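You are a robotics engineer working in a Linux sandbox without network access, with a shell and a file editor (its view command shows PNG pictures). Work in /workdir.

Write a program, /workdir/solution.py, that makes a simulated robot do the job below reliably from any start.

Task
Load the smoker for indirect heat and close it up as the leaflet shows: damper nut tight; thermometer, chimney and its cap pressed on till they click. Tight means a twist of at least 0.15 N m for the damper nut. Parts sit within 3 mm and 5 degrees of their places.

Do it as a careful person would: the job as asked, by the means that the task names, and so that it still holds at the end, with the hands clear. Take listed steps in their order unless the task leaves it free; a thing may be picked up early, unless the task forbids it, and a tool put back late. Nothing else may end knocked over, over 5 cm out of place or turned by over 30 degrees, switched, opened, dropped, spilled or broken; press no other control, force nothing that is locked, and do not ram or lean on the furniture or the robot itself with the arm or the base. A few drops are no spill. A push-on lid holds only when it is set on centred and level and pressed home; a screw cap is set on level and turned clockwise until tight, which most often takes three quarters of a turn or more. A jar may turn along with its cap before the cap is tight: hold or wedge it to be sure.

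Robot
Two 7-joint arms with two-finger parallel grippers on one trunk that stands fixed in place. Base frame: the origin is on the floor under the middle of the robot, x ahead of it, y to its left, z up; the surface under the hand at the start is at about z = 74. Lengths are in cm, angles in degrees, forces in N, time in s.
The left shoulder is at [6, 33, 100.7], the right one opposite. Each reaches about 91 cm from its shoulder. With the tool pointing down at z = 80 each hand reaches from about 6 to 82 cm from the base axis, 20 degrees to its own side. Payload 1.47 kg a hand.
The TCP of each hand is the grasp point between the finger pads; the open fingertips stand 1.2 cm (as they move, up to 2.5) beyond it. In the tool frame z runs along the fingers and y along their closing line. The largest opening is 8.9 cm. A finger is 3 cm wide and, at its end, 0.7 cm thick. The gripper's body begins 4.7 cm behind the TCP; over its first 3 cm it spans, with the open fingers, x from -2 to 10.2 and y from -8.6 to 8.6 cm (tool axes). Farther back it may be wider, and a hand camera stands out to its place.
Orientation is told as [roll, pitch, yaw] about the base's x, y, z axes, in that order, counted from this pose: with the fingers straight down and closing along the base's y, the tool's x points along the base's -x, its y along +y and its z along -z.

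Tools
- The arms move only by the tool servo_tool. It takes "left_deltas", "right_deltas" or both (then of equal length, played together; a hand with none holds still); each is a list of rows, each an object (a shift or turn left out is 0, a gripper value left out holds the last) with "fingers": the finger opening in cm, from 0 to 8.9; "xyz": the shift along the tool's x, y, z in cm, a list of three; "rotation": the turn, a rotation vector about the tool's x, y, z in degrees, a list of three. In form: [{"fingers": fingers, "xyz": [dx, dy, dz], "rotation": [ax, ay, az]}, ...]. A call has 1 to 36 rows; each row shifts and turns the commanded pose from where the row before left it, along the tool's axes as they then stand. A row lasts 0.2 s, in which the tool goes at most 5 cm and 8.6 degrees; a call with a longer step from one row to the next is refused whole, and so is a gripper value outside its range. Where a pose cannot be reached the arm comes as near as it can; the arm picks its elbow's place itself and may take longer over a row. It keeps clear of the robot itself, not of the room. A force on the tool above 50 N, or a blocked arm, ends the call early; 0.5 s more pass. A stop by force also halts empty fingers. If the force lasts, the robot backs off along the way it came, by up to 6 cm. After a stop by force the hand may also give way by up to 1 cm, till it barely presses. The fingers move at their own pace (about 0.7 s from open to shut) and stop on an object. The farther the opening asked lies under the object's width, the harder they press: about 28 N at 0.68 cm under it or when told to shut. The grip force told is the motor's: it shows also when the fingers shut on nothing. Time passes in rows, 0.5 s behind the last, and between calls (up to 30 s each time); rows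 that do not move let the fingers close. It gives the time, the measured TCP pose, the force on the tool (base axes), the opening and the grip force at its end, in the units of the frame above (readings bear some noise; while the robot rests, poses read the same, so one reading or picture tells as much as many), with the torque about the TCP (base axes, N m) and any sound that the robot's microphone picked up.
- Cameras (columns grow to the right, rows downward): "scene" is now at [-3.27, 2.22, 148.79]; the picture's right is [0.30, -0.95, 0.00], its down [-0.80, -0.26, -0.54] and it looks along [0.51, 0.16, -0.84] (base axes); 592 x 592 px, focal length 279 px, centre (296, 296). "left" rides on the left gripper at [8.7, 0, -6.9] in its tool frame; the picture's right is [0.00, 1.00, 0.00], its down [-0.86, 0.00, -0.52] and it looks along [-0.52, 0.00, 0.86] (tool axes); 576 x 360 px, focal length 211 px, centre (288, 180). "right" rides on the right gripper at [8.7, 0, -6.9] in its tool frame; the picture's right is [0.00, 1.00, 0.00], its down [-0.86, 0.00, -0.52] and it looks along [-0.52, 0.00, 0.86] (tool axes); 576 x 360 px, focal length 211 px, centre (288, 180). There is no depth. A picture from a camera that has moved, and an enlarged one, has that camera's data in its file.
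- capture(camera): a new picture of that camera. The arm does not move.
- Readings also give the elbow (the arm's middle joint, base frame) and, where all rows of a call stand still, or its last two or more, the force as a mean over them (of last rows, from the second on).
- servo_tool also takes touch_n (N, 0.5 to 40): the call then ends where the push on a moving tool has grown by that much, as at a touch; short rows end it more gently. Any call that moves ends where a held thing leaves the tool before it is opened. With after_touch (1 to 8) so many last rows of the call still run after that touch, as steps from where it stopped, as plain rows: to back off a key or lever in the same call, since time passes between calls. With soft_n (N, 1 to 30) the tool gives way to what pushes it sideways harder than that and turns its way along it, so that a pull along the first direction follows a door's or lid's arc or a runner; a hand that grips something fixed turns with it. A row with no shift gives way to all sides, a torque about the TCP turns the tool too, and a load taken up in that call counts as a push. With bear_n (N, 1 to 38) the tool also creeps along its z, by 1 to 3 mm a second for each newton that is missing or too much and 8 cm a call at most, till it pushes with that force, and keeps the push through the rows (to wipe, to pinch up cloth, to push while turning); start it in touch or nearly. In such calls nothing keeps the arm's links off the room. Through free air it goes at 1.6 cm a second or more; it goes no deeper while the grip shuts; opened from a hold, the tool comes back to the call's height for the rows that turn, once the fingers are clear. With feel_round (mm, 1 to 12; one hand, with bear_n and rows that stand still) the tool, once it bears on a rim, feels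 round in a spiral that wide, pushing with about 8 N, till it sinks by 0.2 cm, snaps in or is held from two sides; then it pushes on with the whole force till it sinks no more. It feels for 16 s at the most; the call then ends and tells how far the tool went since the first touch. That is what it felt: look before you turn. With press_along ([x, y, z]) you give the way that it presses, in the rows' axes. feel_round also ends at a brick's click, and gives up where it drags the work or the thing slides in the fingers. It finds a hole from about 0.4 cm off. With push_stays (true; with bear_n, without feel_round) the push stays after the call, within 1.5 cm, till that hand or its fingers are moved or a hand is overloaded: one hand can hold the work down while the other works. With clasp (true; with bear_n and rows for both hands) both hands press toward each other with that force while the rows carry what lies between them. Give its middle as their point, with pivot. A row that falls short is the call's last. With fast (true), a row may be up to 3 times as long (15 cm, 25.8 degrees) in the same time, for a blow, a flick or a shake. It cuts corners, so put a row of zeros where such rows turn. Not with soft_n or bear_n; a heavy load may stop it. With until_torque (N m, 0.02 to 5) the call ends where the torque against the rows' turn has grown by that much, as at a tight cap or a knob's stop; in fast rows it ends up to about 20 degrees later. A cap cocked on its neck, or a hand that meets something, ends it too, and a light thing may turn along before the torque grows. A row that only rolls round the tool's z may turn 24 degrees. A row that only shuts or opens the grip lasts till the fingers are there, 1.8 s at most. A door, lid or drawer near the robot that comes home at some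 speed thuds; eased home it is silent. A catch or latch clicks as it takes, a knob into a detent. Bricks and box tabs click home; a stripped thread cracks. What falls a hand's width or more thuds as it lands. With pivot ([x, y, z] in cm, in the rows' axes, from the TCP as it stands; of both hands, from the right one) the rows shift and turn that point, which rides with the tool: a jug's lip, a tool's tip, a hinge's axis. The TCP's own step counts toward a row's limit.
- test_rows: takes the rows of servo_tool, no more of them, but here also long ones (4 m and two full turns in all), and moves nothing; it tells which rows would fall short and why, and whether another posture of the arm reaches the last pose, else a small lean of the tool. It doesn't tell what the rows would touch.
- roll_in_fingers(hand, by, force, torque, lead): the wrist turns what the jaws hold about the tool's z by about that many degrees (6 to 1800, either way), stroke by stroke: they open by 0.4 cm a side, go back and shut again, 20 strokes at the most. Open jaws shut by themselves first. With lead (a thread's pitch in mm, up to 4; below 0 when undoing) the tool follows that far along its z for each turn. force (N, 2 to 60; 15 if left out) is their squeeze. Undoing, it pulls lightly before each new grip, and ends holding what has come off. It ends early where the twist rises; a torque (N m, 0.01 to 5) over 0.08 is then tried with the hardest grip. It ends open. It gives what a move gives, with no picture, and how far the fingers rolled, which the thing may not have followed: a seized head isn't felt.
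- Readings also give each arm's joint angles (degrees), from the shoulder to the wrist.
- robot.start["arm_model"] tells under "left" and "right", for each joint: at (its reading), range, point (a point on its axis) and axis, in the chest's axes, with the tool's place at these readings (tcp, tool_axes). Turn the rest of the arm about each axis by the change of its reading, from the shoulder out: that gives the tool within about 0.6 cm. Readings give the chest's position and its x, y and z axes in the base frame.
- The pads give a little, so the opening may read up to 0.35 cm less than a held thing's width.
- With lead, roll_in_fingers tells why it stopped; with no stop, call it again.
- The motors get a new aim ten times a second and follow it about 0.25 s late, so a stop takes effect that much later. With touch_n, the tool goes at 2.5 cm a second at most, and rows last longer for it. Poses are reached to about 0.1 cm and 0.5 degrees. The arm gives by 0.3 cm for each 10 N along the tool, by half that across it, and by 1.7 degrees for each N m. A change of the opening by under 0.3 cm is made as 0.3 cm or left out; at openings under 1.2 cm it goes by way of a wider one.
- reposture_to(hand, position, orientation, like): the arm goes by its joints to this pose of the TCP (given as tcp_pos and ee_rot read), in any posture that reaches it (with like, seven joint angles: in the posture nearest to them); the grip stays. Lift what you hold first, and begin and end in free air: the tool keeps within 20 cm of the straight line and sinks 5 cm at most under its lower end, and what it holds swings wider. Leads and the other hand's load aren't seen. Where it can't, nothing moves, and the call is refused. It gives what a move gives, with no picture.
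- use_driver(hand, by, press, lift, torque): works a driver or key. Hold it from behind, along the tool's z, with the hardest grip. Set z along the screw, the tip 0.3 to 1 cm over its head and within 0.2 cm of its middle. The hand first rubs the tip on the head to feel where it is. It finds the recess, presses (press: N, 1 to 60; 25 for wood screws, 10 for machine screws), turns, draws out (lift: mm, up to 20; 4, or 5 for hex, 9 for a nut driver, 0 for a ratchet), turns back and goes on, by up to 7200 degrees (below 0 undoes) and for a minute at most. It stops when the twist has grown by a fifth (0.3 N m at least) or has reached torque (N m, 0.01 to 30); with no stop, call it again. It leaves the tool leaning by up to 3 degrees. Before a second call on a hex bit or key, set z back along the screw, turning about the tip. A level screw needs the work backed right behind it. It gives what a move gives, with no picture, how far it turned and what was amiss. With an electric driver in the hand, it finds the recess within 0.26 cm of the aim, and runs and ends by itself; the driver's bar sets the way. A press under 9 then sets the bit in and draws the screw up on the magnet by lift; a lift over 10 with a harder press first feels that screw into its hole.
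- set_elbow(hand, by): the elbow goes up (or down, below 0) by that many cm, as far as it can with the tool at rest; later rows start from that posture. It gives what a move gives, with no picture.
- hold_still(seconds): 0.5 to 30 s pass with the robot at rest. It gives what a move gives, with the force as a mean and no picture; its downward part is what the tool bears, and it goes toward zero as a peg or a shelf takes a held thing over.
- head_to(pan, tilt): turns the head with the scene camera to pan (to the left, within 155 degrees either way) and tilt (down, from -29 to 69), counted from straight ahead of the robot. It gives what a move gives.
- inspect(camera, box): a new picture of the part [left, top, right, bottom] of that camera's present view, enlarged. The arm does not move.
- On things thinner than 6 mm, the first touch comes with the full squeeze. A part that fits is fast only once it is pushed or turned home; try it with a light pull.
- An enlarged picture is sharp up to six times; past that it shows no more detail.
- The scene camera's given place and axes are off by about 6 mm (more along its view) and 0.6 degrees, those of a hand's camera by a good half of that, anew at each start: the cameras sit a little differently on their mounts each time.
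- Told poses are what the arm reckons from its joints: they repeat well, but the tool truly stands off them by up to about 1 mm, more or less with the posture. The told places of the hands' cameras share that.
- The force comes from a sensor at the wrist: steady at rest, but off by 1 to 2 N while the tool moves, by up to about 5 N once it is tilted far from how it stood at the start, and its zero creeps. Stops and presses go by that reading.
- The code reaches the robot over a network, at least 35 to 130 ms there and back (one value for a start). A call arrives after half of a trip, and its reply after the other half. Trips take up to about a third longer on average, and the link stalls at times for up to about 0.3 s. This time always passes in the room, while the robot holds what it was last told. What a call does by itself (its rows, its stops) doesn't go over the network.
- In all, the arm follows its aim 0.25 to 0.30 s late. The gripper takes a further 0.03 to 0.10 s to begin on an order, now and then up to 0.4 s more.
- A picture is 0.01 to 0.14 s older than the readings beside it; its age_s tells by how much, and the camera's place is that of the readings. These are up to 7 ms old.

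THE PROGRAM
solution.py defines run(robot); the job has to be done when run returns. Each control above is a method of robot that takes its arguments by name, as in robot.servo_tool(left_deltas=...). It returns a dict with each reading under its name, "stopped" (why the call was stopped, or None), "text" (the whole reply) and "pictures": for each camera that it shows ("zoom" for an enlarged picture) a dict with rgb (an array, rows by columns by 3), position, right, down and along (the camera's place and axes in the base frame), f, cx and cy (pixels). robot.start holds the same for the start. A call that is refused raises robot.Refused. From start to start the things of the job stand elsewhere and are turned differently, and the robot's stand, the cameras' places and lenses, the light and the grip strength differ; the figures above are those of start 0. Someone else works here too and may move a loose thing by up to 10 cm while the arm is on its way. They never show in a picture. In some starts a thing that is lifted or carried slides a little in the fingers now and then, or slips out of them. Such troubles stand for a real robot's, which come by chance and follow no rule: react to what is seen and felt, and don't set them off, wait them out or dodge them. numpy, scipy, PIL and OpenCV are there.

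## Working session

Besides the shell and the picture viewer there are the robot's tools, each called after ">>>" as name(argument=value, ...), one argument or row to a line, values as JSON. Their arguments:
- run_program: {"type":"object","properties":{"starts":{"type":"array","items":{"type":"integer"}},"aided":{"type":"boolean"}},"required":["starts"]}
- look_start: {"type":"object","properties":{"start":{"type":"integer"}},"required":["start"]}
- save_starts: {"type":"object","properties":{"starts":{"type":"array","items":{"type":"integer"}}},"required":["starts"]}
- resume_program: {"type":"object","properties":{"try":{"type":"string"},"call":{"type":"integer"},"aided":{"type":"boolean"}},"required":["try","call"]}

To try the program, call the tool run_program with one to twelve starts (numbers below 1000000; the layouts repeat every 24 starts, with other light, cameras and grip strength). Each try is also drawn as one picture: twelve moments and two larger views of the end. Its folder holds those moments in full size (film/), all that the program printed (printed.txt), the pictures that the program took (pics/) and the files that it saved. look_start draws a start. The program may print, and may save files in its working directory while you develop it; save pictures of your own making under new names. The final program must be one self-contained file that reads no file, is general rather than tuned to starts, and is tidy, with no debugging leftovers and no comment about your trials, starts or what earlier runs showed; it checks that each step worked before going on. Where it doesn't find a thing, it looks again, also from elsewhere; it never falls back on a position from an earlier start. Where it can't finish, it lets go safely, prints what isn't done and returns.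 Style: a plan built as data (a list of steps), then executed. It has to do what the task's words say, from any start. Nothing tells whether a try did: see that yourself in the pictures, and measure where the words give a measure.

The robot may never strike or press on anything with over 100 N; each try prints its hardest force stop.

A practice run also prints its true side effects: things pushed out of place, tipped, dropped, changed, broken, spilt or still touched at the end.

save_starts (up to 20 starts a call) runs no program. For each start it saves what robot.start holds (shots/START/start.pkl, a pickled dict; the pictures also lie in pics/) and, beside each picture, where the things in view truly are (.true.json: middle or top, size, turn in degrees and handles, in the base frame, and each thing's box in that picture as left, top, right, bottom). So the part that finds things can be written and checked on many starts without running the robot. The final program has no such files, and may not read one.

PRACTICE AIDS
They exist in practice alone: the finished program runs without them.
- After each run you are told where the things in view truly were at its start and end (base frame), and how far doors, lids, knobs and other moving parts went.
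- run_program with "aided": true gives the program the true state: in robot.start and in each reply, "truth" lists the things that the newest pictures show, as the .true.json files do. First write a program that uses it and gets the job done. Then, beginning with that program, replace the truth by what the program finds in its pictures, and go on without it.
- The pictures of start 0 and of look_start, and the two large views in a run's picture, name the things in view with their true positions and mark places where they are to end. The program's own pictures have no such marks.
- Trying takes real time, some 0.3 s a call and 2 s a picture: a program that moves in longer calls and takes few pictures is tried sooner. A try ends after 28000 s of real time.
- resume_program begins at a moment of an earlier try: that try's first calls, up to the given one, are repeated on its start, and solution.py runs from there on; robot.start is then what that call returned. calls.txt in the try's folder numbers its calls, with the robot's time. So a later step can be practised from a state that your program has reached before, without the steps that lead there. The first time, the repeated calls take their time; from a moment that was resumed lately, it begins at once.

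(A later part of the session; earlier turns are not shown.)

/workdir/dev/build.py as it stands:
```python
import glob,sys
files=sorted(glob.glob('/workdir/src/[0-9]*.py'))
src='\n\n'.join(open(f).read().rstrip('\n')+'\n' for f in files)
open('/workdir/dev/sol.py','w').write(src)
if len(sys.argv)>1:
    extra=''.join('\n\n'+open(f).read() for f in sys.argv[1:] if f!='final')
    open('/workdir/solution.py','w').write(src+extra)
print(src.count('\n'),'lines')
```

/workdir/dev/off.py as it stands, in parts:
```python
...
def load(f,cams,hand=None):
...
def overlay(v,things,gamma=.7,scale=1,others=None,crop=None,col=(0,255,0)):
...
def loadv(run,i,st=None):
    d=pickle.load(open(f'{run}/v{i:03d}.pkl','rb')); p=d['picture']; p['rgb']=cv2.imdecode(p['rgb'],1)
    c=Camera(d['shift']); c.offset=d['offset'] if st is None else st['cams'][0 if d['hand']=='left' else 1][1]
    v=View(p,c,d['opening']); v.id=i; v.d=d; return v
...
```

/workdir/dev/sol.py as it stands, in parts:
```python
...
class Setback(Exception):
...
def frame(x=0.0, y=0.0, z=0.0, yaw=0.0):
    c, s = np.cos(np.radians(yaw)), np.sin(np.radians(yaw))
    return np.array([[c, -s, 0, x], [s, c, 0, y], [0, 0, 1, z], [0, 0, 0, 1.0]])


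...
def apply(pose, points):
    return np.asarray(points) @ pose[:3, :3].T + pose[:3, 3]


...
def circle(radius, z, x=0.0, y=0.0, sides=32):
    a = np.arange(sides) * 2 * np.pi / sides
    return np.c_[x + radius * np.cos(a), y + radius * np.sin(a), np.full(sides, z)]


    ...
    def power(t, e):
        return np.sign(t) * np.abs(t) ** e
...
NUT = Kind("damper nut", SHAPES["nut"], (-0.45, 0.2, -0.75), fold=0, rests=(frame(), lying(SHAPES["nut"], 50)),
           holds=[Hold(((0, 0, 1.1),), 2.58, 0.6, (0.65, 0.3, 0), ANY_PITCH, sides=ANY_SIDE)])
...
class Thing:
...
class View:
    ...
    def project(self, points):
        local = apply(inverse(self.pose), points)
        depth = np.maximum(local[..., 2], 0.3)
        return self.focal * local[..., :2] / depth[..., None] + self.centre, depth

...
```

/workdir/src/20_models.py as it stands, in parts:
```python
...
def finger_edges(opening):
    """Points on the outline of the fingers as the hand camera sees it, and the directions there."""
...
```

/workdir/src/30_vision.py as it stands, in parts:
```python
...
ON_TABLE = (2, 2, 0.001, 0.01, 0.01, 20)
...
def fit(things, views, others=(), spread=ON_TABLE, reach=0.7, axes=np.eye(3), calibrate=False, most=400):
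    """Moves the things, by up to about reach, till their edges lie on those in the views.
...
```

View /tmp/m.png

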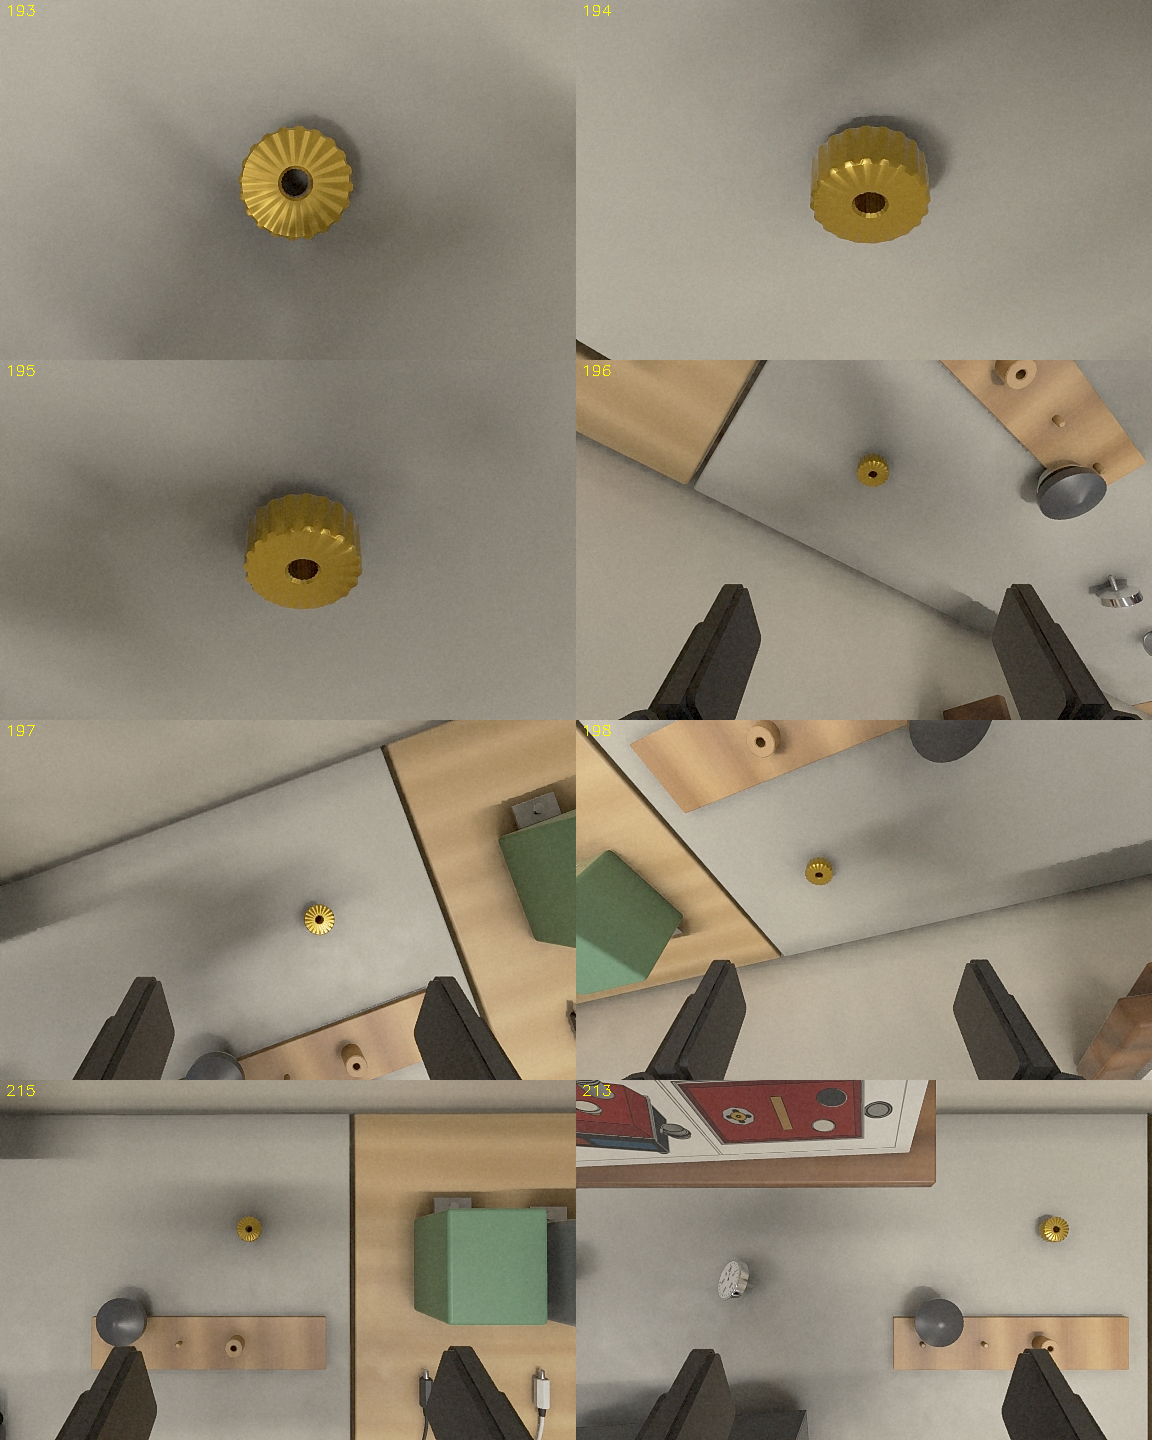

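```bash
cd /workdir; python dev/build.py >/dev/null; cat > /tmp/t.py <<'E'
import sys; sys.path.insert(0,'/workdir/dev')
from off import *
run='/workdir/runs/033_start16'
V=[loadv(run,i) for i in (193,194,195,199,200,201)]
print(V[0].camera.offset, V[0].camera.shift)
for x in V[0].d['truth']: 
    if 'nut' in x['name'] or 'board' in x['name']: print(x)
ims=[]
for v in V:
    t=Thing(NUT,frame(76.5,-21.2,74))
    fit([t],[v],[],ON_TABLE,0.8)
    print(v.id,t.middle,t.support,v.eye)
    ims.append(cv2.resize(overlay(v,[Thing(NUT,frame(76.5,-21.2,74))]),(576,360)))
cv2.imwrite('/tmp/m.png',np.vstack([np.hstack(ims[k:k+2]) for k in range(0,6,2)])[...,::-1])
E
python /tmp/t.py; sed -n '/^class Camera/,/^class Sweep/p' src/30_vision.py | head -260
```

```text
[-0.07 -0.23  0.04  0.38 -0.33  0.19] [0.1  0.04 0.03]
193 [ 76.62 -21.48  74.8 ] 0.6673011449654304 [ 76.63 -21.1   96.77]
194 [ 77.16 -21.33  74.8 ] 0.6104563995017451 [ 65.13 -11.76  90.98]
195 [ 76.99 -20.79  74.8 ] 0.6212743925259437 [ 65.15 -30.81  90.96]
199 [ 77.24 -21.22  74.8 ] 0.6172851098889195 [ 62.79 -16.05  91.37]
200 [ 76.63 -21.45  74.8 ] 0.6257595719884679 [ 76.93 -20.8   97.14]
201 [ 76.97 -20.8   74.8 ] 0.6231725501736951 [ 65.43 -30.63  91.32]
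class Camera:
    """A hand camera. Its offset from the told place is learnt from the pictures."""

    def __init__(self, shift=(0, 0, 0)):
        self.shift = shift            # how far its told place lies from the one that the tool's reading gives
        self.offset = np.zeros(6)
        self.certainty = np.diag(np.power([0.2, 0.2, 0.4, 0.35, 0.35, 0.35], -2))

    def learn_from_fingers(self, views):
        """Places the camera by the outline of the open fingers."""
        for reach in (0.8, 0.5, 0.3, 0.15, 0.1):
            rows, misses, weights = [], [], []
            for view in views:
                points, along = finger_edges(view.opening)
                points = apply(view.tool, points)
                scan = Scan(view, points, along @ view.tool[:3, :3].T, reach)
                miss, strength = scan.nearest()
                rows.append(view.mount_rows(points, scan.sight))
                misses.append(miss)
                weights.append(strength * 140 / len(views))
            step, normal = solve(*map(np.concatenate, (rows, misses, weights)), 0.4 * reach, self.certainty, self.offset)
            self.offset = self.offset + step
        self.certainty = normal


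def solve(rows, misses, weights, widths, prior, moved):
    """A least-squares step that ignores misses far beyond their widths, and its normal matrix."""
    step = np.zeros(len(prior))
    for _ in range(6):
        trusted = rows.T * weights / (1 + ((misses + rows @ step) / widths) ** 2) ** 2
        normal = trusted @ rows + prior
        step = -np.linalg.solve(normal, trusted @ misses + prior @ moved)
    return step, normal


class View:
    """One picture of a hand camera, with the pose of the tool that carried it."""

    def __init__(self, picture, camera, opening):
        axes = Rotation.from_matrix(np.array([picture[k] for k in ("right", "down", "along")]).T)
        self.told = frame(*np.subtract(picture["position"], camera.shift))
        self.told[:3, :3] = axes.as_matrix()
        self.camera, self.opening, self.tool = camera, opening, self.told @ inverse(CAMERA_MOUNT)
        self.focal, self.centre = picture["f"], np.array([picture["cx"], picture["cy"]]) - 0.5
        self.image = np.sqrt(picture["rgb"].astype(np.float32)) * 16
        self.size = np.array(self.image.shape[1::-1])
        self.blind = self.cover([apply(self.tool, solid) for solid in finger_solids(opening) + [PALM]], 0.1)

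    @property
    def pose(self):
        return self.told @ twist(self.camera.offset)

    @property
    def eye(self):
        return self.pose[:3, 3]

    def project(self, points):
        local = apply(inverse(self.pose), points)
        depth = np.maximum(local[..., 2], 0.3)
        return self.focal * local[..., :2] / depth[..., None] + self.centre, depth

    def cover(self, solids, margin):
        """A mask of the pixels that convex solids take up."""
        mask = np.zeros(self.size[::-1], np.uint8)
        for solid in solids:
            pixels, depth = self.project(solid)
            if depth.max() > 1:
                rim = cv2.convexHull(np.clip(pixels, -2e4, 2e4).round().astype(np.int32))
                cv2.fillConvexPoly(mask, rim, 1)
                cv2.polylines(mask, [rim], True, 1, int(2 * margin * self.focal / np.median(depth)) + 1)
        return mask

    def shows(self, points, blind=None):
        """Which points lie in the picture and clear of the gripper."""
        pixels, depth = self.project(points)
        inside = np.all((pixels > 3) & (pixels < self.size - 4), axis=-1) & (depth > 2)
        u, v = np.where(inside[..., None], pixels, 0).round().astype(int).T
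        return inside & ((self.blind if blind is None else blind)[v, u] == 0)

    def sample(self, pixels):
        pixels = pixels.astype(np.float32)
        return cv2.remap(self.image, pixels[..., 0], pixels[..., 1], cv2.INTER_LINEAR, borderMode=cv2.BORDER_REPLICATE)

    @cached_property
    def white(self):
        """The colour of the bench top: the commonest of the pale colours at the height of the table."""
        spots = np.array(list(product(np.arange(24, 86, 1.5), np.arange(-35, 60, 1.5), [TABLE])))
        spots = spots[self.shows(spots)]
        if len(spots) < 20:
            return np.full(3, 190, np.float32)
        tones = np.log(self.sample(self.project(spots)[0][None])[0] + 1)
        pale = tones[(np.ptp(tones, axis=1) < 0.2) & (tones[:, 1] > np.percentile(tones[:, 1], 80) - 0.25)]
        return np.exp(np.median(pale if len(pale) > 5 else tones, axis=0))

    def tones(self, colours):
        """Log brightness, log red/green and log blue/green of colours against the bench top."""
        level = 2 * np.log((colours + 8) / (self.white + 8))
        return np.stack([level[..., 1], level[..., 0] - level[..., 1], level[..., 2] - level[..., 1]], axis=-1)

    def tones_at(self, points):
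        points = points[self.shows(points)]
        return self.tones(self.sample(self.project(points)[0][None])[0]) if len(points) else np.zeros((0, 3))

    @cached_property
    def grain(self):
        """The size of gradient that is no more than noise."""
        return float(np.median(np.abs(cv2.Sobel(self.image[..., 1], cv2.CV_32F, 1, 0)))) / 8

    def mount_rows(self, points, sight):
        """How the points' distances from their planes of sight change with the camera's offset."""
        axes = self.pose[:3, :3]
        return -np.c_[sight @ axes, np.radians(np.cross(points - self.eye, sight)) @ axes]


class Scan:
    """What a view shows across model edges, up to reach to either side of them."""

    def __init__(self, view, points, along, reach):
        self.sight = unit(np.cross(points - view.eye, along))
        pixels, depth = view.project(points)
        tangent = unit(view.project(points + 0.01 * along)[0] - pixels)
        normal = np.c_[-tangent[:, 1], tangent[:, 0]]
        per_cm = np.sum((view.project(points + 0.01 * self.sight)[0] - pixels) * normal, axis=1) / 0.01
        pixel = np.median(depth) / view.focal
        scale = max(1.0, 0.03 / pixel)
        self.blur = np.hypot(0.6 * pixel, 0.04)
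        self.pitch = 0.5 * scale / per_cm                  # cm along the normal of the plane of sight per sample
        self.span = max(2 * reach / pixel / scale, 3)
        self.steps = np.arange(-int(self.span) - 9, int(self.span) + 10)
        grid = pixels[:, None, None] + scale * (0.5 * self.steps[:, None, None] * normal[:, None, None]
                                                + np.arange(-2, 3)[:, None] * tangent[:, None, None])
        strips = view.sample(grid.reshape(len(points), -1, 2)).reshape(len(points), -1, 5, 3)
        self.slope = slope = 2 * length(gaussian_filter1d(strips.mean(2), 1.8, axis=1, order=1))
        drift = length(strips[:, :, 3:].mean(2) - strips[:, :, :2].mean(2)) / 3
        crisp = np.maximum(slope - np.minimum(np.roll(slope, 6, 1), np.roll(slope, -6, 1)), 0) ** 2
        peak = (slope > np.roll(slope, 1, 1)) & (slope >= np.roll(slope, -1, 1)) & (np.abs(self.steps) <= self.span)
        self.strength = peak * crisp / (crisp + (1 + 1.5 * view.grain) ** 2 + 2 * drift ** 2)

    def nearest(self):
        """How far each point lies from the likeliest edge across it, and how clear that edge is."""
        merit = self.strength * self.slope ** 0.2 * np.exp(-1.4 * (self.steps / self.span) ** 2)
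        rows, best = np.arange(len(merit)), np.clip(merit.argmax(1), 1, len(self.steps) - 2)
        before, top, after = (self.slope[rows, best + k] for k in (-1, 0, 1))
        between = 0.5 * np.clip((before - after) / (before - 2 * top + after - 1e-9), -1, 1)
        return -(self.steps[best] + between) * self.pitch, self.strength[rows, best]

    def votes(self, shifts, width):
        """How clear an edge each point would lie on after each of the shifts (one column for each)."""
        sigma = max(width, self.blur) / np.median(np.abs(self.pitch))
        spread = self.strength.copy()
        for k in range(1, int(2 * sigma) + 2):
            fall = np.exp(-0.5 * (k / sigma) ** 2)
            spread = np.maximum(spread, fall * np.maximum(np.roll(self.strength, k, 1), np.roll(self.strength, -k, 1)))
        index = np.clip(np.rint(shifts / self.pitch[:, None]).astype(int) - self.steps[0], 0, len(self.steps) - 1)
        return np.take_along_axis(spread, index, axis=1)


def hidden_by(things, points, eye):
    hidden = np.zeros(len(points), bool)
    for thing in things:
        rays, to_middle = eye - points, thing.middle - points
        share = np.clip(np.sum(rays * to_middle, axis=1) / np.sum(rays ** 2, axis=1), 0, 1)
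        index = np.flatnonzero((length(to_middle - share[:, None] * rays) < thing.kind.shape.radius) & ~hidden)
        if len(index):
            into = inverse(thing.pose)
            hidden[index] = thing.kind.shape.hides(apply(into, points[index]), apply(into, eye))
    return hidden


def visible_edges(thing, views, others, most=400):
    """For each view that shows the thing: edge points in its own frame, their directions and lengths."""
    edges, others = {}, [other for other in others if other is not thing]
    for view in views:
        if view.shows(apply(thing.pose, thing.kind.shape.surface)).any():
            points, along, span = thing.trace or thing.kind.shape.outline(apply(inverse(thing.pose), view.eye))
            index = np.flatnonzero(view.shows(apply(thing.pose, points)))
            stride = len(index) // most + 1
            index = index[::stride]
            index = index[~hidden_by(others, apply(thing.pose, points[index]), view.eye)]
            if len(index) > 5:
                edges[view] = points[index], along[index], span[index] * stride
    return edges


ON_TABLE = (2, 2, 0.001, 0.01, 0.01, 20)
ANY_WAY = (1, 1, 1, 15, 15, 20)
DICE = np.random.default_rng(0).uniform(-1, 1, (700, 6)) * np.r_[0, np.ones(699)][:, None]


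def scans_of(thing, edges, reach, axes):
    """For each view: its scan of the thing's edges, their lengths, and how a motion shifts each across itself."""
    for view, (points, along, span) in edges.items():
        points = apply(thing.pose, points)
        scan = Scan(view, points, along @ thing.pose[:3, :3].T, reach)
        yield view, scan, span, np.c_[scan.sight @ axes, np.radians(np.cross(points - thing.middle, scan.sight)) @ axes]


def nudge(thing, motion, axes):
    pivot = frame(*thing.middle)
    thing.pose = pivot @ twist(np.r_[axes @ motion[:3], axes @ motion[3:]]) @ inverse(pivot) @ thing.pose


def vote(thing, edges, spread, reach, axes):
    """The motion, up to reach, that puts most of the thing's edges on edges in the views."""
    scans = list(scans_of(thing, edges, 1.5 * reach, axes))
    scope = np.minimum(1.5 * np.array(spread), np.repeat([reach, np.degrees(reach / thing.kind.shape.radius)], 3))
    motions = DICE * scope
    for width in (reach / 5, 0):
        tally = sum((span / scan.blur) @ scan.votes(rows @ motions.T, width) for _, scan, span, rows in scans)
        ranked = motions[np.argsort(-tally * (1 - 0.01 * np.sum(np.square(motions / spread), axis=1)))]
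        motions = np.resize(ranked[:10], DICE.shape) + 0.22 * DICE * scope
    return ranked[0]


def fit(things, views, others=(), spread=ON_TABLE, reach=0.7, axes=np.eye(3), calibrate=False, most=400):
    """Moves the things, by up to about reach, till their edges lie on those in the views.

    spread tells how far each may be off, along and about the given axes. With calibrate the
    cameras' offsets are improved too.
    """
    cameras = list(dict.fromkeys(view.camera for view in views)) if calibrate else []
    prior = block_diag(*[np.diag(np.power(spread, -2.0))] * len(things), *(camera.certainty for camera in cameras))
    moved = np.zeros((len(things) + len(cameras), 6))
    for i, thing in enumerate(things):
        edges = visible_edges(thing, views, others, min(most, 120))
        if edges and not calibrate:
            moved[i] = vote(thing, edges, spread, reach, axes)
            nudge(thing, moved[i], axes)
    edges = [visible_edges(thing, views, others, most) for thing in things]
    for reach in (0.4, 0.3, 0.2, 0.12, 0.08) if calibrate else (0.2, 0.12, 0.08):
        terms = []
        for i, thing in enumerate(things):
            for view, scan, span, own in scans_of(thing, edges[i], reach, axes):
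                miss, strength = scan.nearest()
                rows = np.zeros((len(miss), *moved.shape))
                rows[:, i] = own
                if calibrate:
                    points = apply(thing.pose, edges[i][view][0])
                    rows[:, len(things) + cameras.index(view.camera)] = view.mount_rows(points, scan.sight)
                terms.append((rows.reshape(len(miss), -1), miss, strength * span / scan.blur ** 2 / np.sqrt(1 + span.sum() / 10),
                              np.full(len(miss), max(0.35 * reach, 1.3 * scan.blur))))
        if not terms:
            break
        step, normal = solve(*map(np.concatenate, zip(*terms)), prior, moved.ravel())
        moved += step.reshape(-1, 6)
        for thing, motion in zip(things, step.reshape(-1, 6)):
            nudge(thing, motion, axes)
        for camera, motion in zip(cameras, step.reshape(-1, 6)[len(things):]):
            camera.offset = camera.offset + motion
    for thing, seen in zip(things, edges):
        thing.support = support_of(thing, seen)
    for k, camera in enumerate(cameras, len(things)):
        own = slice(6 * k, 6 * k + 6)
        camera.certainty = inverse(inverse(normal)[own, own] + np.diag(np.repeat([0.01, 0.03], 3) ** 2))


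def support_of(thing, edges):
    """The share of the thing's visible edges that the views bear out. A glimpse of it counts for little."""
    found = seen = most = 0.0
    for _, scan, span, _ in scans_of(thing, edges, 0.15, np.eye(3)):
```

View /tmp/m.png

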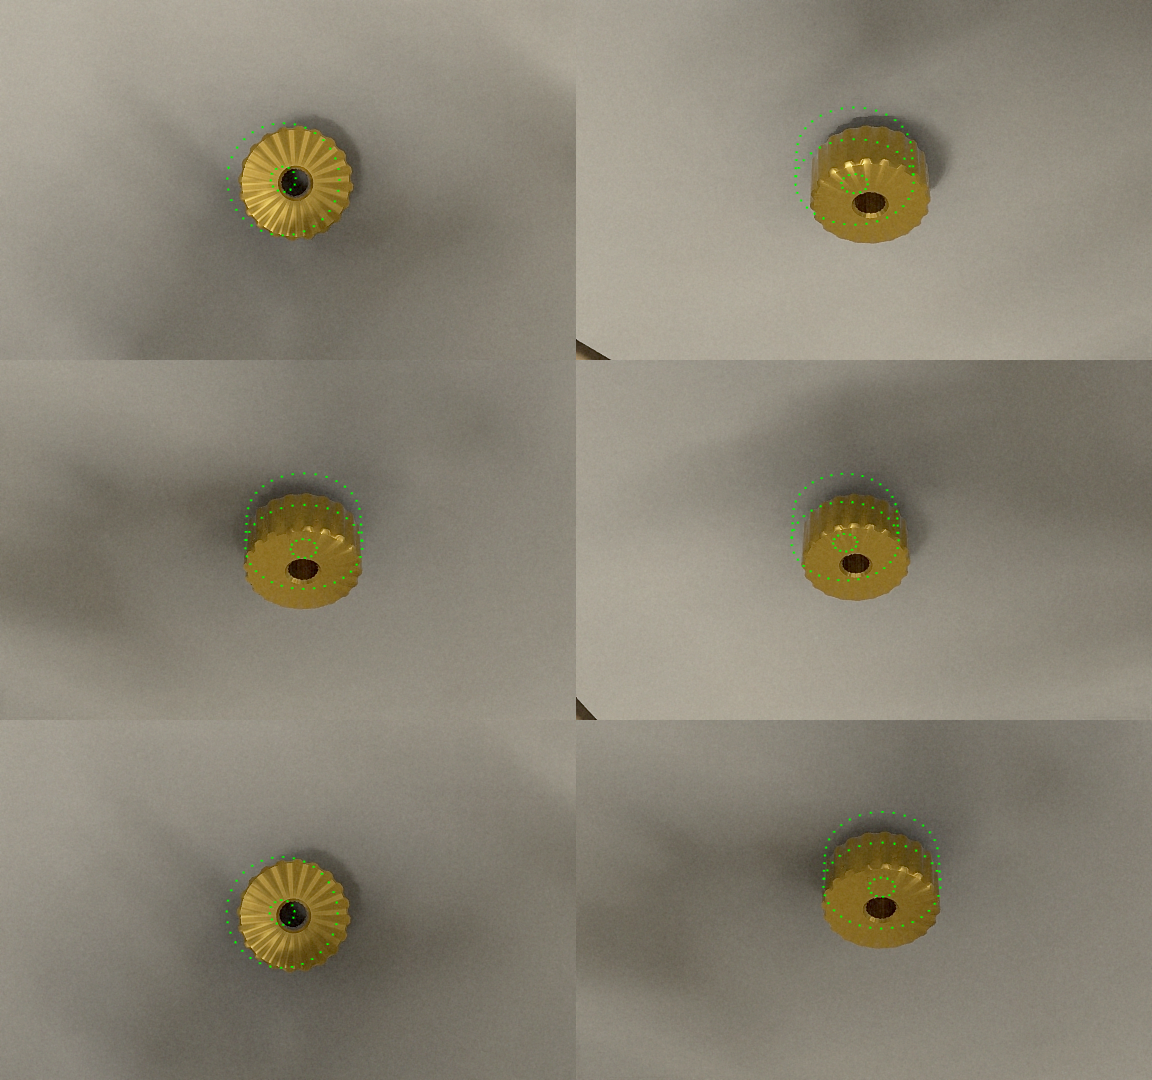

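```bash
cd /workdir; cat > /tmp/t.py <<'E'
import sys; sys.path.insert(0,'/workdir/dev')
from off import *
run='/workdir/runs/033_start16'
last={}
for i in range(1,240):
    try: d=pickle.load(open(f'{run}/v{i:03d}.pkl','rb'))
    except: break
    if d['hand'] not in last or np.abs(last[d['hand']]-d['offset']).max()>1e-4: print(i,d['hand'],d['offset'])
    last[d['hand']]=d['offset']
V=[loadv(run,i) for i in (193,194,195,199,200,201,196,197,198,220,221,222)]
c=V[0].camera
for v in V: v.camera=c
c.certainty=np.diag(np.power([0.2, 0.2, 0.4, 0.35, 0.35, 0.35], -2))
t=Thing(NUT,frame(76.9,-21.2,74))
for k in range(3):
    fit([t],V,[],ON_TABLE,calibrate=True); print(t.middle,t.support,c.offset)
E
python /tmp/t.py; grep -n "^  fit v1,2,3\|^  search\|refit v.* \(basket\|charcoal basket\|drip pan\|lid\|firebox\)" runs/033_start16/log.txt | cut -c1-250 | head -40
```

```text
1 left [0. 0. 0. 0. 0. 0.]
5 right [0. 0. 0. 0. 0. 0.]
9 right [-0.11 -0.23 -0.03  0.13 -0.07  0.05]
13 left [ 0.02  0.07 -0.45 -0.08  0.01 -0.04]
17 left [ 0.04  0.02 -0.41 -0.31 -0.05 -0.02]
89 right [-0.07 -0.23  0.04  0.38 -0.33  0.19]
220 right [-0.08 -0.24  0.03  0.43 -0.33  0.15]
238 left [ 0.03  0.02 -0.42 -0.27 -0.05  0.01]
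[ 76.76 -21.17  74.8 ] 0.6557518938012786 [-0.18 -0.46  0.13  0.56 -0.38  0.19]
[ 76.76 -21.17  74.8 ] 0.6601796028929555 [-0.19 -0.47  0.13  0.53 -0.36  0.19]
[ 76.76 -21.17  74.8 ] 0.6638040977922235 [-0.19 -0.48  0.14  0.51 -0.35  0.19]
6:  fit v1,2,3,4,5,6,7,8 bench sup 0.51 at[56.43 16.61 96.  ] yaw 0.1 tilt 0.0 d[ 0.03 -0.19  0.  ] r[ 0.  -0.   0.1]
13:  fit v1,2,3,4,5,6,7,8,9,10,11,12,13,14,15,16 bench sup 0.48 at[56.29 16.9  96.  ] yaw -0.1 tilt 0.0 d[-0.14  0.29  0.  ] r[ 0.  -0.  -0.2]
14:  search 2 least 0.55 4.7s: lid [54.85 49.32 79.15] yaw -96 tilt 0 sup 0.77
15:  search 1 least 0.43 2.7s: firebox [52.7  15.07 81.44] yaw -86 tilt 0 sup 0.51
16:  search 7 least 0.55 7.6s: drip pan [ 34.24 -19.07  76.08] yaw 175 tilt 0 sup 0.78; hickory stick [35.95 17.62 75.18] yaw 17 tilt 0 sup 0.75; charcoal basket [33.56 55.25 76.96] yaw 5 tilt 0 sup 0.71; hickory stick [28.86 16.44 75.18] yaw 170 til
17:  search 1 least 0.43 1.7s: 
18:  search 1 least 0.33 1.7s: fittings board [ 64.26 -23.07  75.5 ] yaw 90 tilt 0 sup 0.40
19:  search 1 least 0.55 0.7s: heat baffle [38.3  -0.22 77.17] yaw 3 tilt 0 sup 0.70
20:  search 12 least 0.55 8.1s: briquette [39.63 40.67 75.4 ] yaw -6 tilt 0 sup 0.94; briquette [36.59 33.52 75.4 ] yaw 27 tilt 0 sup 0.95; briquette [30.42 42.97 75.4 ] yaw -1 tilt 0 sup 0.93; briquette [27.62 32.27 75.4 ] yaw -1 tilt 0 sup 0.89; br
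21:  search 4 least 0.43 5.6s: damper nut [ 76.39 -21.4   74.8 ] yaw -2 tilt 0 sup 0.67; chimney pipe [72.84 32.62 75.95] yaw -73 tilt 90 sup 0.50; vent damper [68.39  7.25 74.4 ] yaw 78 tilt 0 sup 0.49
22:  search 1 least 0.33 2.2s: thermometer [71.2  10.8  75.55] yaw 0 tilt 0 sup 0.38
48:  refit v17,18 charcoal basket s0.72 n6 at[33.61 55.4  76.96] yaw 5.2 tilt 0.0 d[ 0.02  0.03 -0.  ] | truth d[ 0.01 -0.1  -0.04] yaw -175.0 tilt 0
51:  refit v19 charcoal basket s0.72 n6 at[33.6  55.39 76.96] yaw 5.2 tilt 0.0 d[-0.01 -0.   -0.  ] | truth d[-0.   -0.11 -0.04] yaw -175.0 tilt 0
54:  refit v20 charcoal basket s0.70 n6 at[33.6  55.4  76.96] yaw 5.2 tilt 0.0 d[ 0.    0.01 -0.  ] | truth d[-0.   -0.1  -0.04] yaw -175.0 tilt 0
73:  refit v25 charcoal basket s0.74 n1 at[51.94 24.72 79.86] yaw -86.0 tilt 0.0 d[0. 0. 0.] | truth d[ 0.04 -0.08 -0.04] yaw -86.0 tilt 0
102:  refit v32,33,34,35,36 charcoal basket s0.69 n5 at[51.96 24.71 79.86] yaw -86.0 tilt 0.0 d[ 0.02 -0.01  0.  ] | truth d[ 0.06 -0.09 -0.04] yaw -86.0 tilt 0
131:  refit v43,44,45,46,47 charcoal basket s0.71 n5 at[51.96 24.73 79.86] yaw -86.0 tilt 0.0 d[0.   0.02 0.  ] | truth d[ 0.06 -0.07 -0.04] yaw -86.0 tilt 0
149:  refit v48,49,50,51,52 charcoal basket s0.76 n5 at[51.95 24.73 79.86] yaw -86.0 tilt 0.0 d[-0.01  0.    0.  ] | truth d[ 0.05 -0.07 -0.04] yaw -86.0 tilt 0
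178:  refit v59,60,61,62,63 charcoal basket s0.79 n5 at[52.01 24.71 79.86] yaw -86.0 tilt 0.0 d[ 0.06 -0.02  0.  ] | truth d[ 0.11 -0.09 -0.04] yaw -86.0 tilt 0
208:  refit v70,71,72,73,74 charcoal basket s0.75 n5 at[51.95 24.73 79.86] yaw -85.8 tilt 0.0 d[-0.06  0.02  0.  ] | truth d[ 0.05 -0.07 -0.04] yaw -86.0 tilt 0
239:  refit v81,82,83,84,85 charcoal basket s0.73 n5 at[51.97 24.7  79.86] yaw -86.0 tilt 0.0 d[ 0.01 -0.03  0.  ] | truth d[ 0.07 -0.1  -0.04] yaw -86.0 tilt 0
286:  refit v95,96,97,98,99 charcoal basket s0.63 n5 at[51.93 24.76 79.86] yaw -86.0 tilt 0.0 d[-0.03  0.05 -0.  ] | truth d[ 0.03 -0.04 -0.04] yaw -86.0 tilt 0
301:  refit v100,101,102,103,104 charcoal basket s0.76 n5 at[51.97 24.72 79.86] yaw -85.9 tilt 0.0 d[ 0.04 -0.04  0.  ] | truth d[ 0.07 -0.08 -0.04] yaw -86.0 tilt 0
362:  refit v119,120 drip pan s0.54 n6 at[ 34.13 -18.85  76.08] yaw 174.7 tilt 0.0 d[-0.01  0.02 -0.  ] | truth d[ 0.13 -0.35 -0.02] yaw -5.0 tilt 0
367:  refit v121 drip pan s0.87 n1 at[ 34.06 -18.43  76.08] yaw 174.8 tilt 0.0 d[-0.07  0.42 -0.  ] | truth d[ 0.06  0.07 -0.02] yaw -5.0 tilt 0
371:  refit v122 drip pan s0.87 n2 at[ 34.05 -18.43  76.08] yaw 174.7 tilt 0.0 d[-0.01  0.   -0.  ] | truth d[ 0.05  0.07 -0.02] yaw -5.0 tilt 0
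390:  refit v127 drip pan s0.90 n1 at[53.17 10.16 78.99] yaw -85.3 tilt 0.0 d[ 0.08 -0.07 -0.  ] | truth d[-0.03 -0.14 -0.01] yaw 95.0 tilt 0
393:  refit v127,128,129 drip pan s0.86 n3 at[53.17 10.21 78.99] yaw -85.6 tilt 0.0 d[-0.01  0.05 -0.  ] | truth d[-0.03 -0.09 -0.01] yaw 95.0 tilt 0
394:  refit v127,128,129 drip pan s0.86 n6 at[53.17 10.21 78.99] yaw -85.6 tilt 0.0 d[0. 0. 0.] | truth d[-0.03 -0.09 -0.01] yaw 95.0 tilt 0
412:  refit v130,131 drip pan s0.85 n2 at[52.98 10.22 78.99] yaw -86.4 tilt 0.0 d[-0.01 -0.03 -0.  ] | truth d[-0.02 -0.18 -0.01] yaw 94.0 tilt 0
583:  refit v172,173 firebox s0.58 n2 at[48.76 15.12 81.44] yaw -85.6 tilt 0.0 d[-0.03 -0.08  0.  ] | truth d[0.06 0.02 0.09] yaw -86.0 tilt 0
586:  refit v174,175 lid s0.76 n6 at[54.82 49.39 79.15] yaw -96.4 tilt 0.0 d[ 0.01 -0.   -0.  ] | truth d[ 0.12 -0.01 -0.05] yaw -96.0 tilt 0
589:  refit v176 lid s0.84 n6 at[54.82 49.39 79.15] yaw -96.3 tilt 0.0 d[-0. -0. -0.] | truth d[ 0.12 -0.01 -0.05] yaw -96.0 tilt 0
592:  refit v177 lid s0.86 n6 at[54.81 49.4  79.15] yaw -96.3 tilt 0.0 d[-0.    0.01 -0.  ] | truth d[ 0.11 -0.   -0.05] yaw -96.0 tilt 0
607:  refit v182 lid s0.89 n1 at[48.61 17.5  90.65] yaw -85.6 tilt 0.0 d[0. 0. 0.] | truth d[ 0.01 -0.1  -0.05] yaw -86.0 tilt 0
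652:  search 1 least 0.55 0.6s: 
653:  search 1 least 0.43 0.7s: 
654:  search 1 least 0.33 0.7s: 
666:  refit v202,203 lid s0.77 n3 at[48.6  17.51 90.65] yaw -85.4 tilt 0.0 d[-0.01  0.02 -0.  ] | truth d[-0.   -0.09 -0.05] yaw -86.0 tilt 0
678:  refit v205,204,210,214 firebox s0.63 n6 at[48.74 15.13 81.44] yaw -85.7 tilt 0.0 d[-0.02  0.01 -0.  ] | truth d[0.04 0.03 0.09] yaw -86.0 tilt 0
```

```bash
cd /workdir; cat > /tmp/t.py <<'E'
import sys; sys.path.insert(0,'/workdir/dev')
from off import *
run='/workdir/runs/033_start16'
V=[loadv(run,i) for i in (5,6,7,8)]
print([v.opening for v in V],[v.focal for v in V])
ims=[]
for off in ([-0.11,-0.23,-0.03,0.13,-0.07,0.05],[-0.19,-0.48,0.14,0.51,-0.35,0.19]):
    v=V[0]; v.camera.offset=np.array(off)
    rgb=np.clip((v.image/16)**2,0,255); s=3
    im=cv2.resize((255*(rgb/255.)**.5).astype(np.uint8),None,fx=s,fy=s,interpolation=cv2.INTER_CUBIC)
    p,a=finger_edges(v.opening); uv=(v.project(apply(v.tool,p))[0]+.5)*s-.5
    for u in uv: cv2.circle(im,tuple(np.round(u*16).astype(int)),16,(0,255,0),-1,cv2.LINE_AA,4)
    ims.append(im[600:,200:1530])
cv2.imwrite('/tmp/m.png',np.vstack(ims)[...,::-1])
E
python /tmp/t.py; grep -n -A22 "^def finger_edges" src/20_models.py
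```

```text
[8.87, 8.87, 8.87, 8.87] [211.4, 335.3, 211.4, 332.4]
236:def finger_edges(opening):
237-    """Points on the outline of the fingers as the hand camera sees it, and the directions there."""
238-    tip, half = fingertip(opening), opening / 2
239-    lines = np.array([((-1, half, tip - 0.2), (1, half, tip - 0.2)), ((-1.37, half, tip - 0.4), (-1.37, half, tip - 3.6)),
240-                      ((1.36, half + 0.25, tip), (1.36, half + 0.5, tip)),
241-                      ((1.5, half + 0.78, tip - 0.3), (1.5, half + 0.78, tip - 1.1))])
242-    start, end = np.concatenate([lines, lines * (1, -1, 1)]).transpose(1, 0, 2)
243-    return np.linspace(start, end, 8).reshape(-1, 3), np.tile(unit(end - start), (8, 1))
244-
245-
246-@lru_cache
247-def finger_points(opening):
248-    """Points on the fingers, and coarser ones on the rest of the hand."""
249-    solids = finger_solids(opening)
250-    return (np.vstack([skin(solid, 0.3) for solid in solids[:2]]),
251-            np.vstack([skin(solid, 1.0) for solid in solids[2:]] + [HAND_POINTS]))
252-
253-
254-def hand_points(opening):
255-    """Coarse points all over the hand."""
256-    fingers, rest = finger_points(round(opening, 1))
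257-    return np.vstack([fingers[::8], rest])
258-
```

View /tmp/m.png

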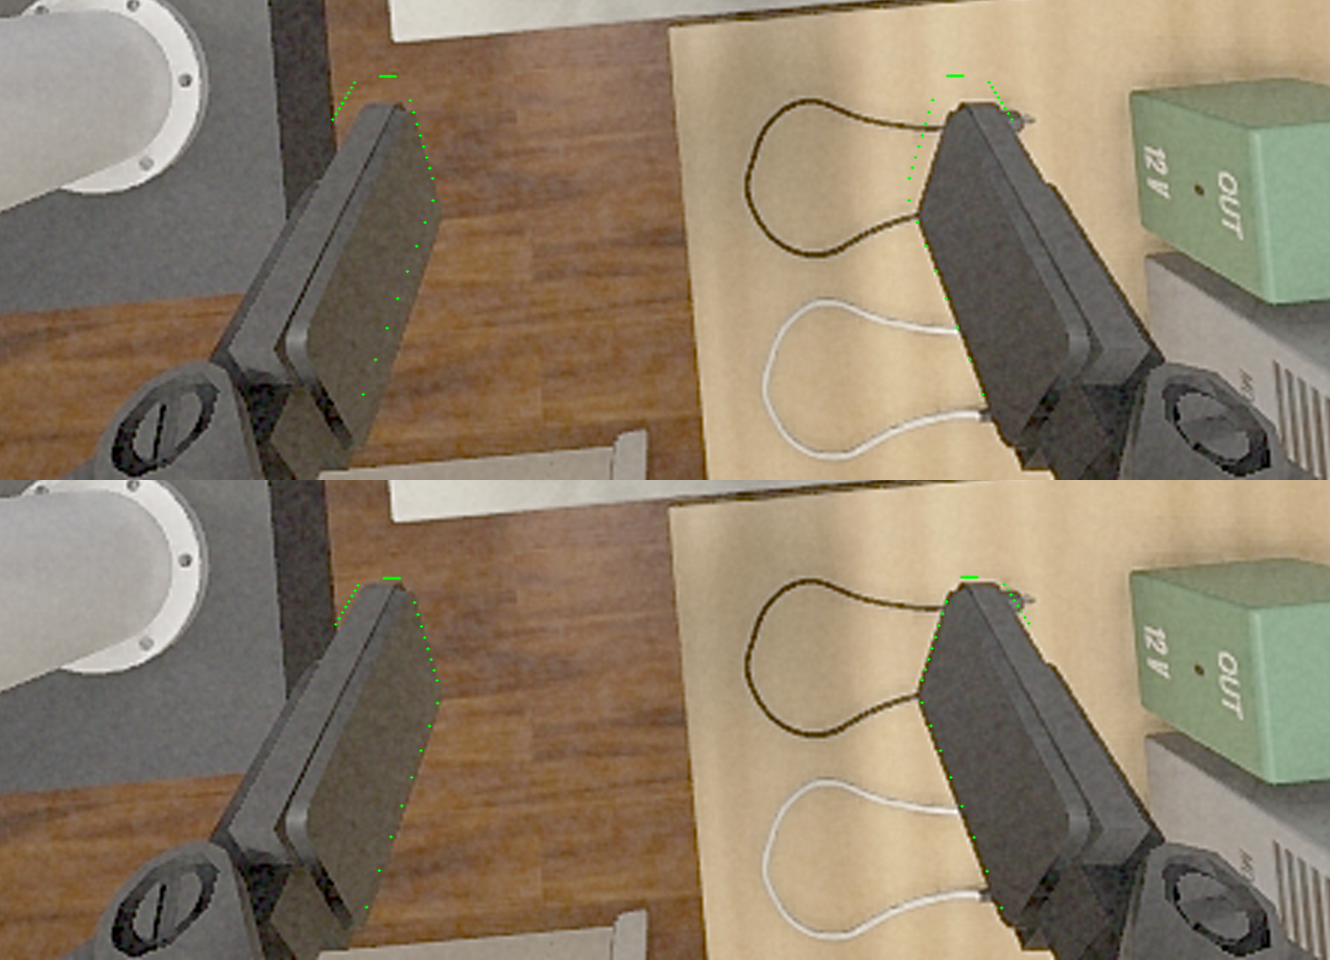

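```bash
cd /workdir; cp -r src dev/snap/src_c15; sed -n '/^def support_of/,/^class Sweep/p' src/30_vision.py; grep -n "vote(" src/*.py; ls shots | wc -l; ls runs/*/v008.pkl | wc -l; cat dev/ed.py
```

```text
def support_of(thing, edges):
    """The share of the thing's visible edges that the views bear out. A glimpse of it counts for little."""
    found = seen = most = 0.0
    for _, scan, span, _ in scans_of(thing, edges, 0.15, np.eye(3)):
        miss, strength = scan.nearest()
        found += np.sum(span * strength * np.exp(-0.5 * (miss / (1.5 * scan.blur)) ** 2)) / scan.blur
        seen += span.sum() / scan.blur
        most = max(most, span.sum())
    return found / (seen + 1e-9) * min(1.0, most / (2.5 * thing.kind.shape.radius))


def trace_of(thing, view, others):
    """The thing's edges as a view shows them: each model point is moved onto the edge next to it."""
    edges = visible_edges(Thing(thing.kind, thing.pose), [view], others)
    for _, scan, span, _ in scans_of(thing, edges, 0.2, np.eye(3)):
        (points, along, _), (miss, strength) = edges[view], scan.nearest()
        return points - miss[:, None] * scan.sight @ thing.pose[:3, :3], along, span * strength


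def tone_of(thing, views, others=()):
    """The median tone of a thing's upper side in the views."""
    points = apply(thing.pose, thing.kind.shape.middle + 0.8 * (top_points(thing.kind, thing.pose) - thing.kind.shape.middle))
    others = [other for other in others if other is not thing]
    tones = np.vstack([view.tones_at(points[~hidden_by(others, points, view.eye)]) for view in views])
    return np.median(tones, axis=0) if len(tones) else np.zeros(3)


def top_points(kind, pose):
    """Points of the surface that show from above, in the kind's own frame."""
    points = kind.shape.surface
    points = points[~kind.shape.hides(points, apply(inverse(pose), pose[:3, 3] + (0, 0, 500)))]
    return points[::len(points) // 60 + 1]


def tone_match(kind, tones):
    return 1 / (1 + 0.25 * np.sum(np.square((tones - np.float32(kind.tone)) / np.float32([0.5, 0.12, 0.15])), axis=-1))


class Sweep:
src/30_vision.py:205:def vote(thing, edges, spread, reach, axes):
src/30_vision.py:229:            moved[i] = vote(thing, edges, spread, reach, axes)
12
52
def sub(p,a,b,n=1):
    p='/workdir/src/'+p if '/' not in p else p
    s=open(p).read(); assert a in s,(p,a); open(p,'w').write(s.replace(a,b) if n==0 else s.replace(a,b,n))
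def between(p,a,b,new):
    p='/workdir/src/'+p if '/' not in p else p
    s=open(p).read(); i=s.index(a); j=s.index(b,i) if b else len(s); open(p,'w').write(s[:i]+new+s[j:])
```

>>> save_starts(
  starts=[40,41,42,43,44,45,46,47,48,49,50,51,52,54,55,56,57,58,59,60],
)

```text
shots/40: start.pkl, pics/000_scene.true.json, pics/000_right.true.json, pics/000_left.true.json
shots/41: start.pkl, pics/000_scene.true.json, pics/000_right.true.json, pics/000_left.true.json
shots/42: start.pkl, pics/000_scene.true.json, pics/000_right.true.json, pics/000_left.true.json
shots/43: start.pkl, pics/000_scene.true.json, pics/000_right.true.json, pics/000_left.true.json
shots/44: start.pkl, pics/000_scene.true.json, pics/000_right.true.json, pics/000_left.true.json
shots/45: start.pkl, pics/000_scene.true.json, pics/000_right.true.json, pics/000_left.true.json
shots/46: start.pkl, pics/000_scene.true.json, pics/000_right.true.json, pics/000_left.true.json
shots/47: start.pkl, pics/000_scene.true.json, pics/000_right.true.json, pics/000_left.true.json
shots/48: start.pkl, pics/000_scene.true.json, pics/000_right.true.json, pics/000_left.true.json
shots/49: start.pkl, pics/000_scene.true.json, pics/000_right.true.json, pics/000_left.true.json
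shots/50: start.pkl, pics/000_scene.true.json, pics/000_right.true.json, pics/000_left.true.json
shots/51: start.pkl, pics/000_scene.true.json, pics/000_right.true.json, pics/000_left.true.json
shots/52: start.pkl, pics/000_scene.true.json, pics/000_right.true.json, pics/000_left.true.json
shots/54: start.pkl, pics/000_scene.true.json, pics/000_right.true.json, pics/000_left.true.json
shots/55: start.pkl, pics/000_scene.true.json, pics/000_right.true.json, pics/000_left.true.json
shots/56: start.pkl, pics/000_scene.true.json, pics/000_right.true.json, pics/000_left.true.json
shots/57: start.pkl, pics/000_scene.true.json, pics/000_right.true.json, pics/000_left.true.json
shots/58: start.pkl, pics/000_scene.true.json, pics/000_right.true.json, pics/000_left.true.json
shots/59: start.pkl, pics/000_scene.true.json, pics/000_right.true.json, pics/000_left.true.json
shots/60: start.pkl, pics/000_scene.true.json, pics/000_right.true.json, pics/000_left.true.json
```

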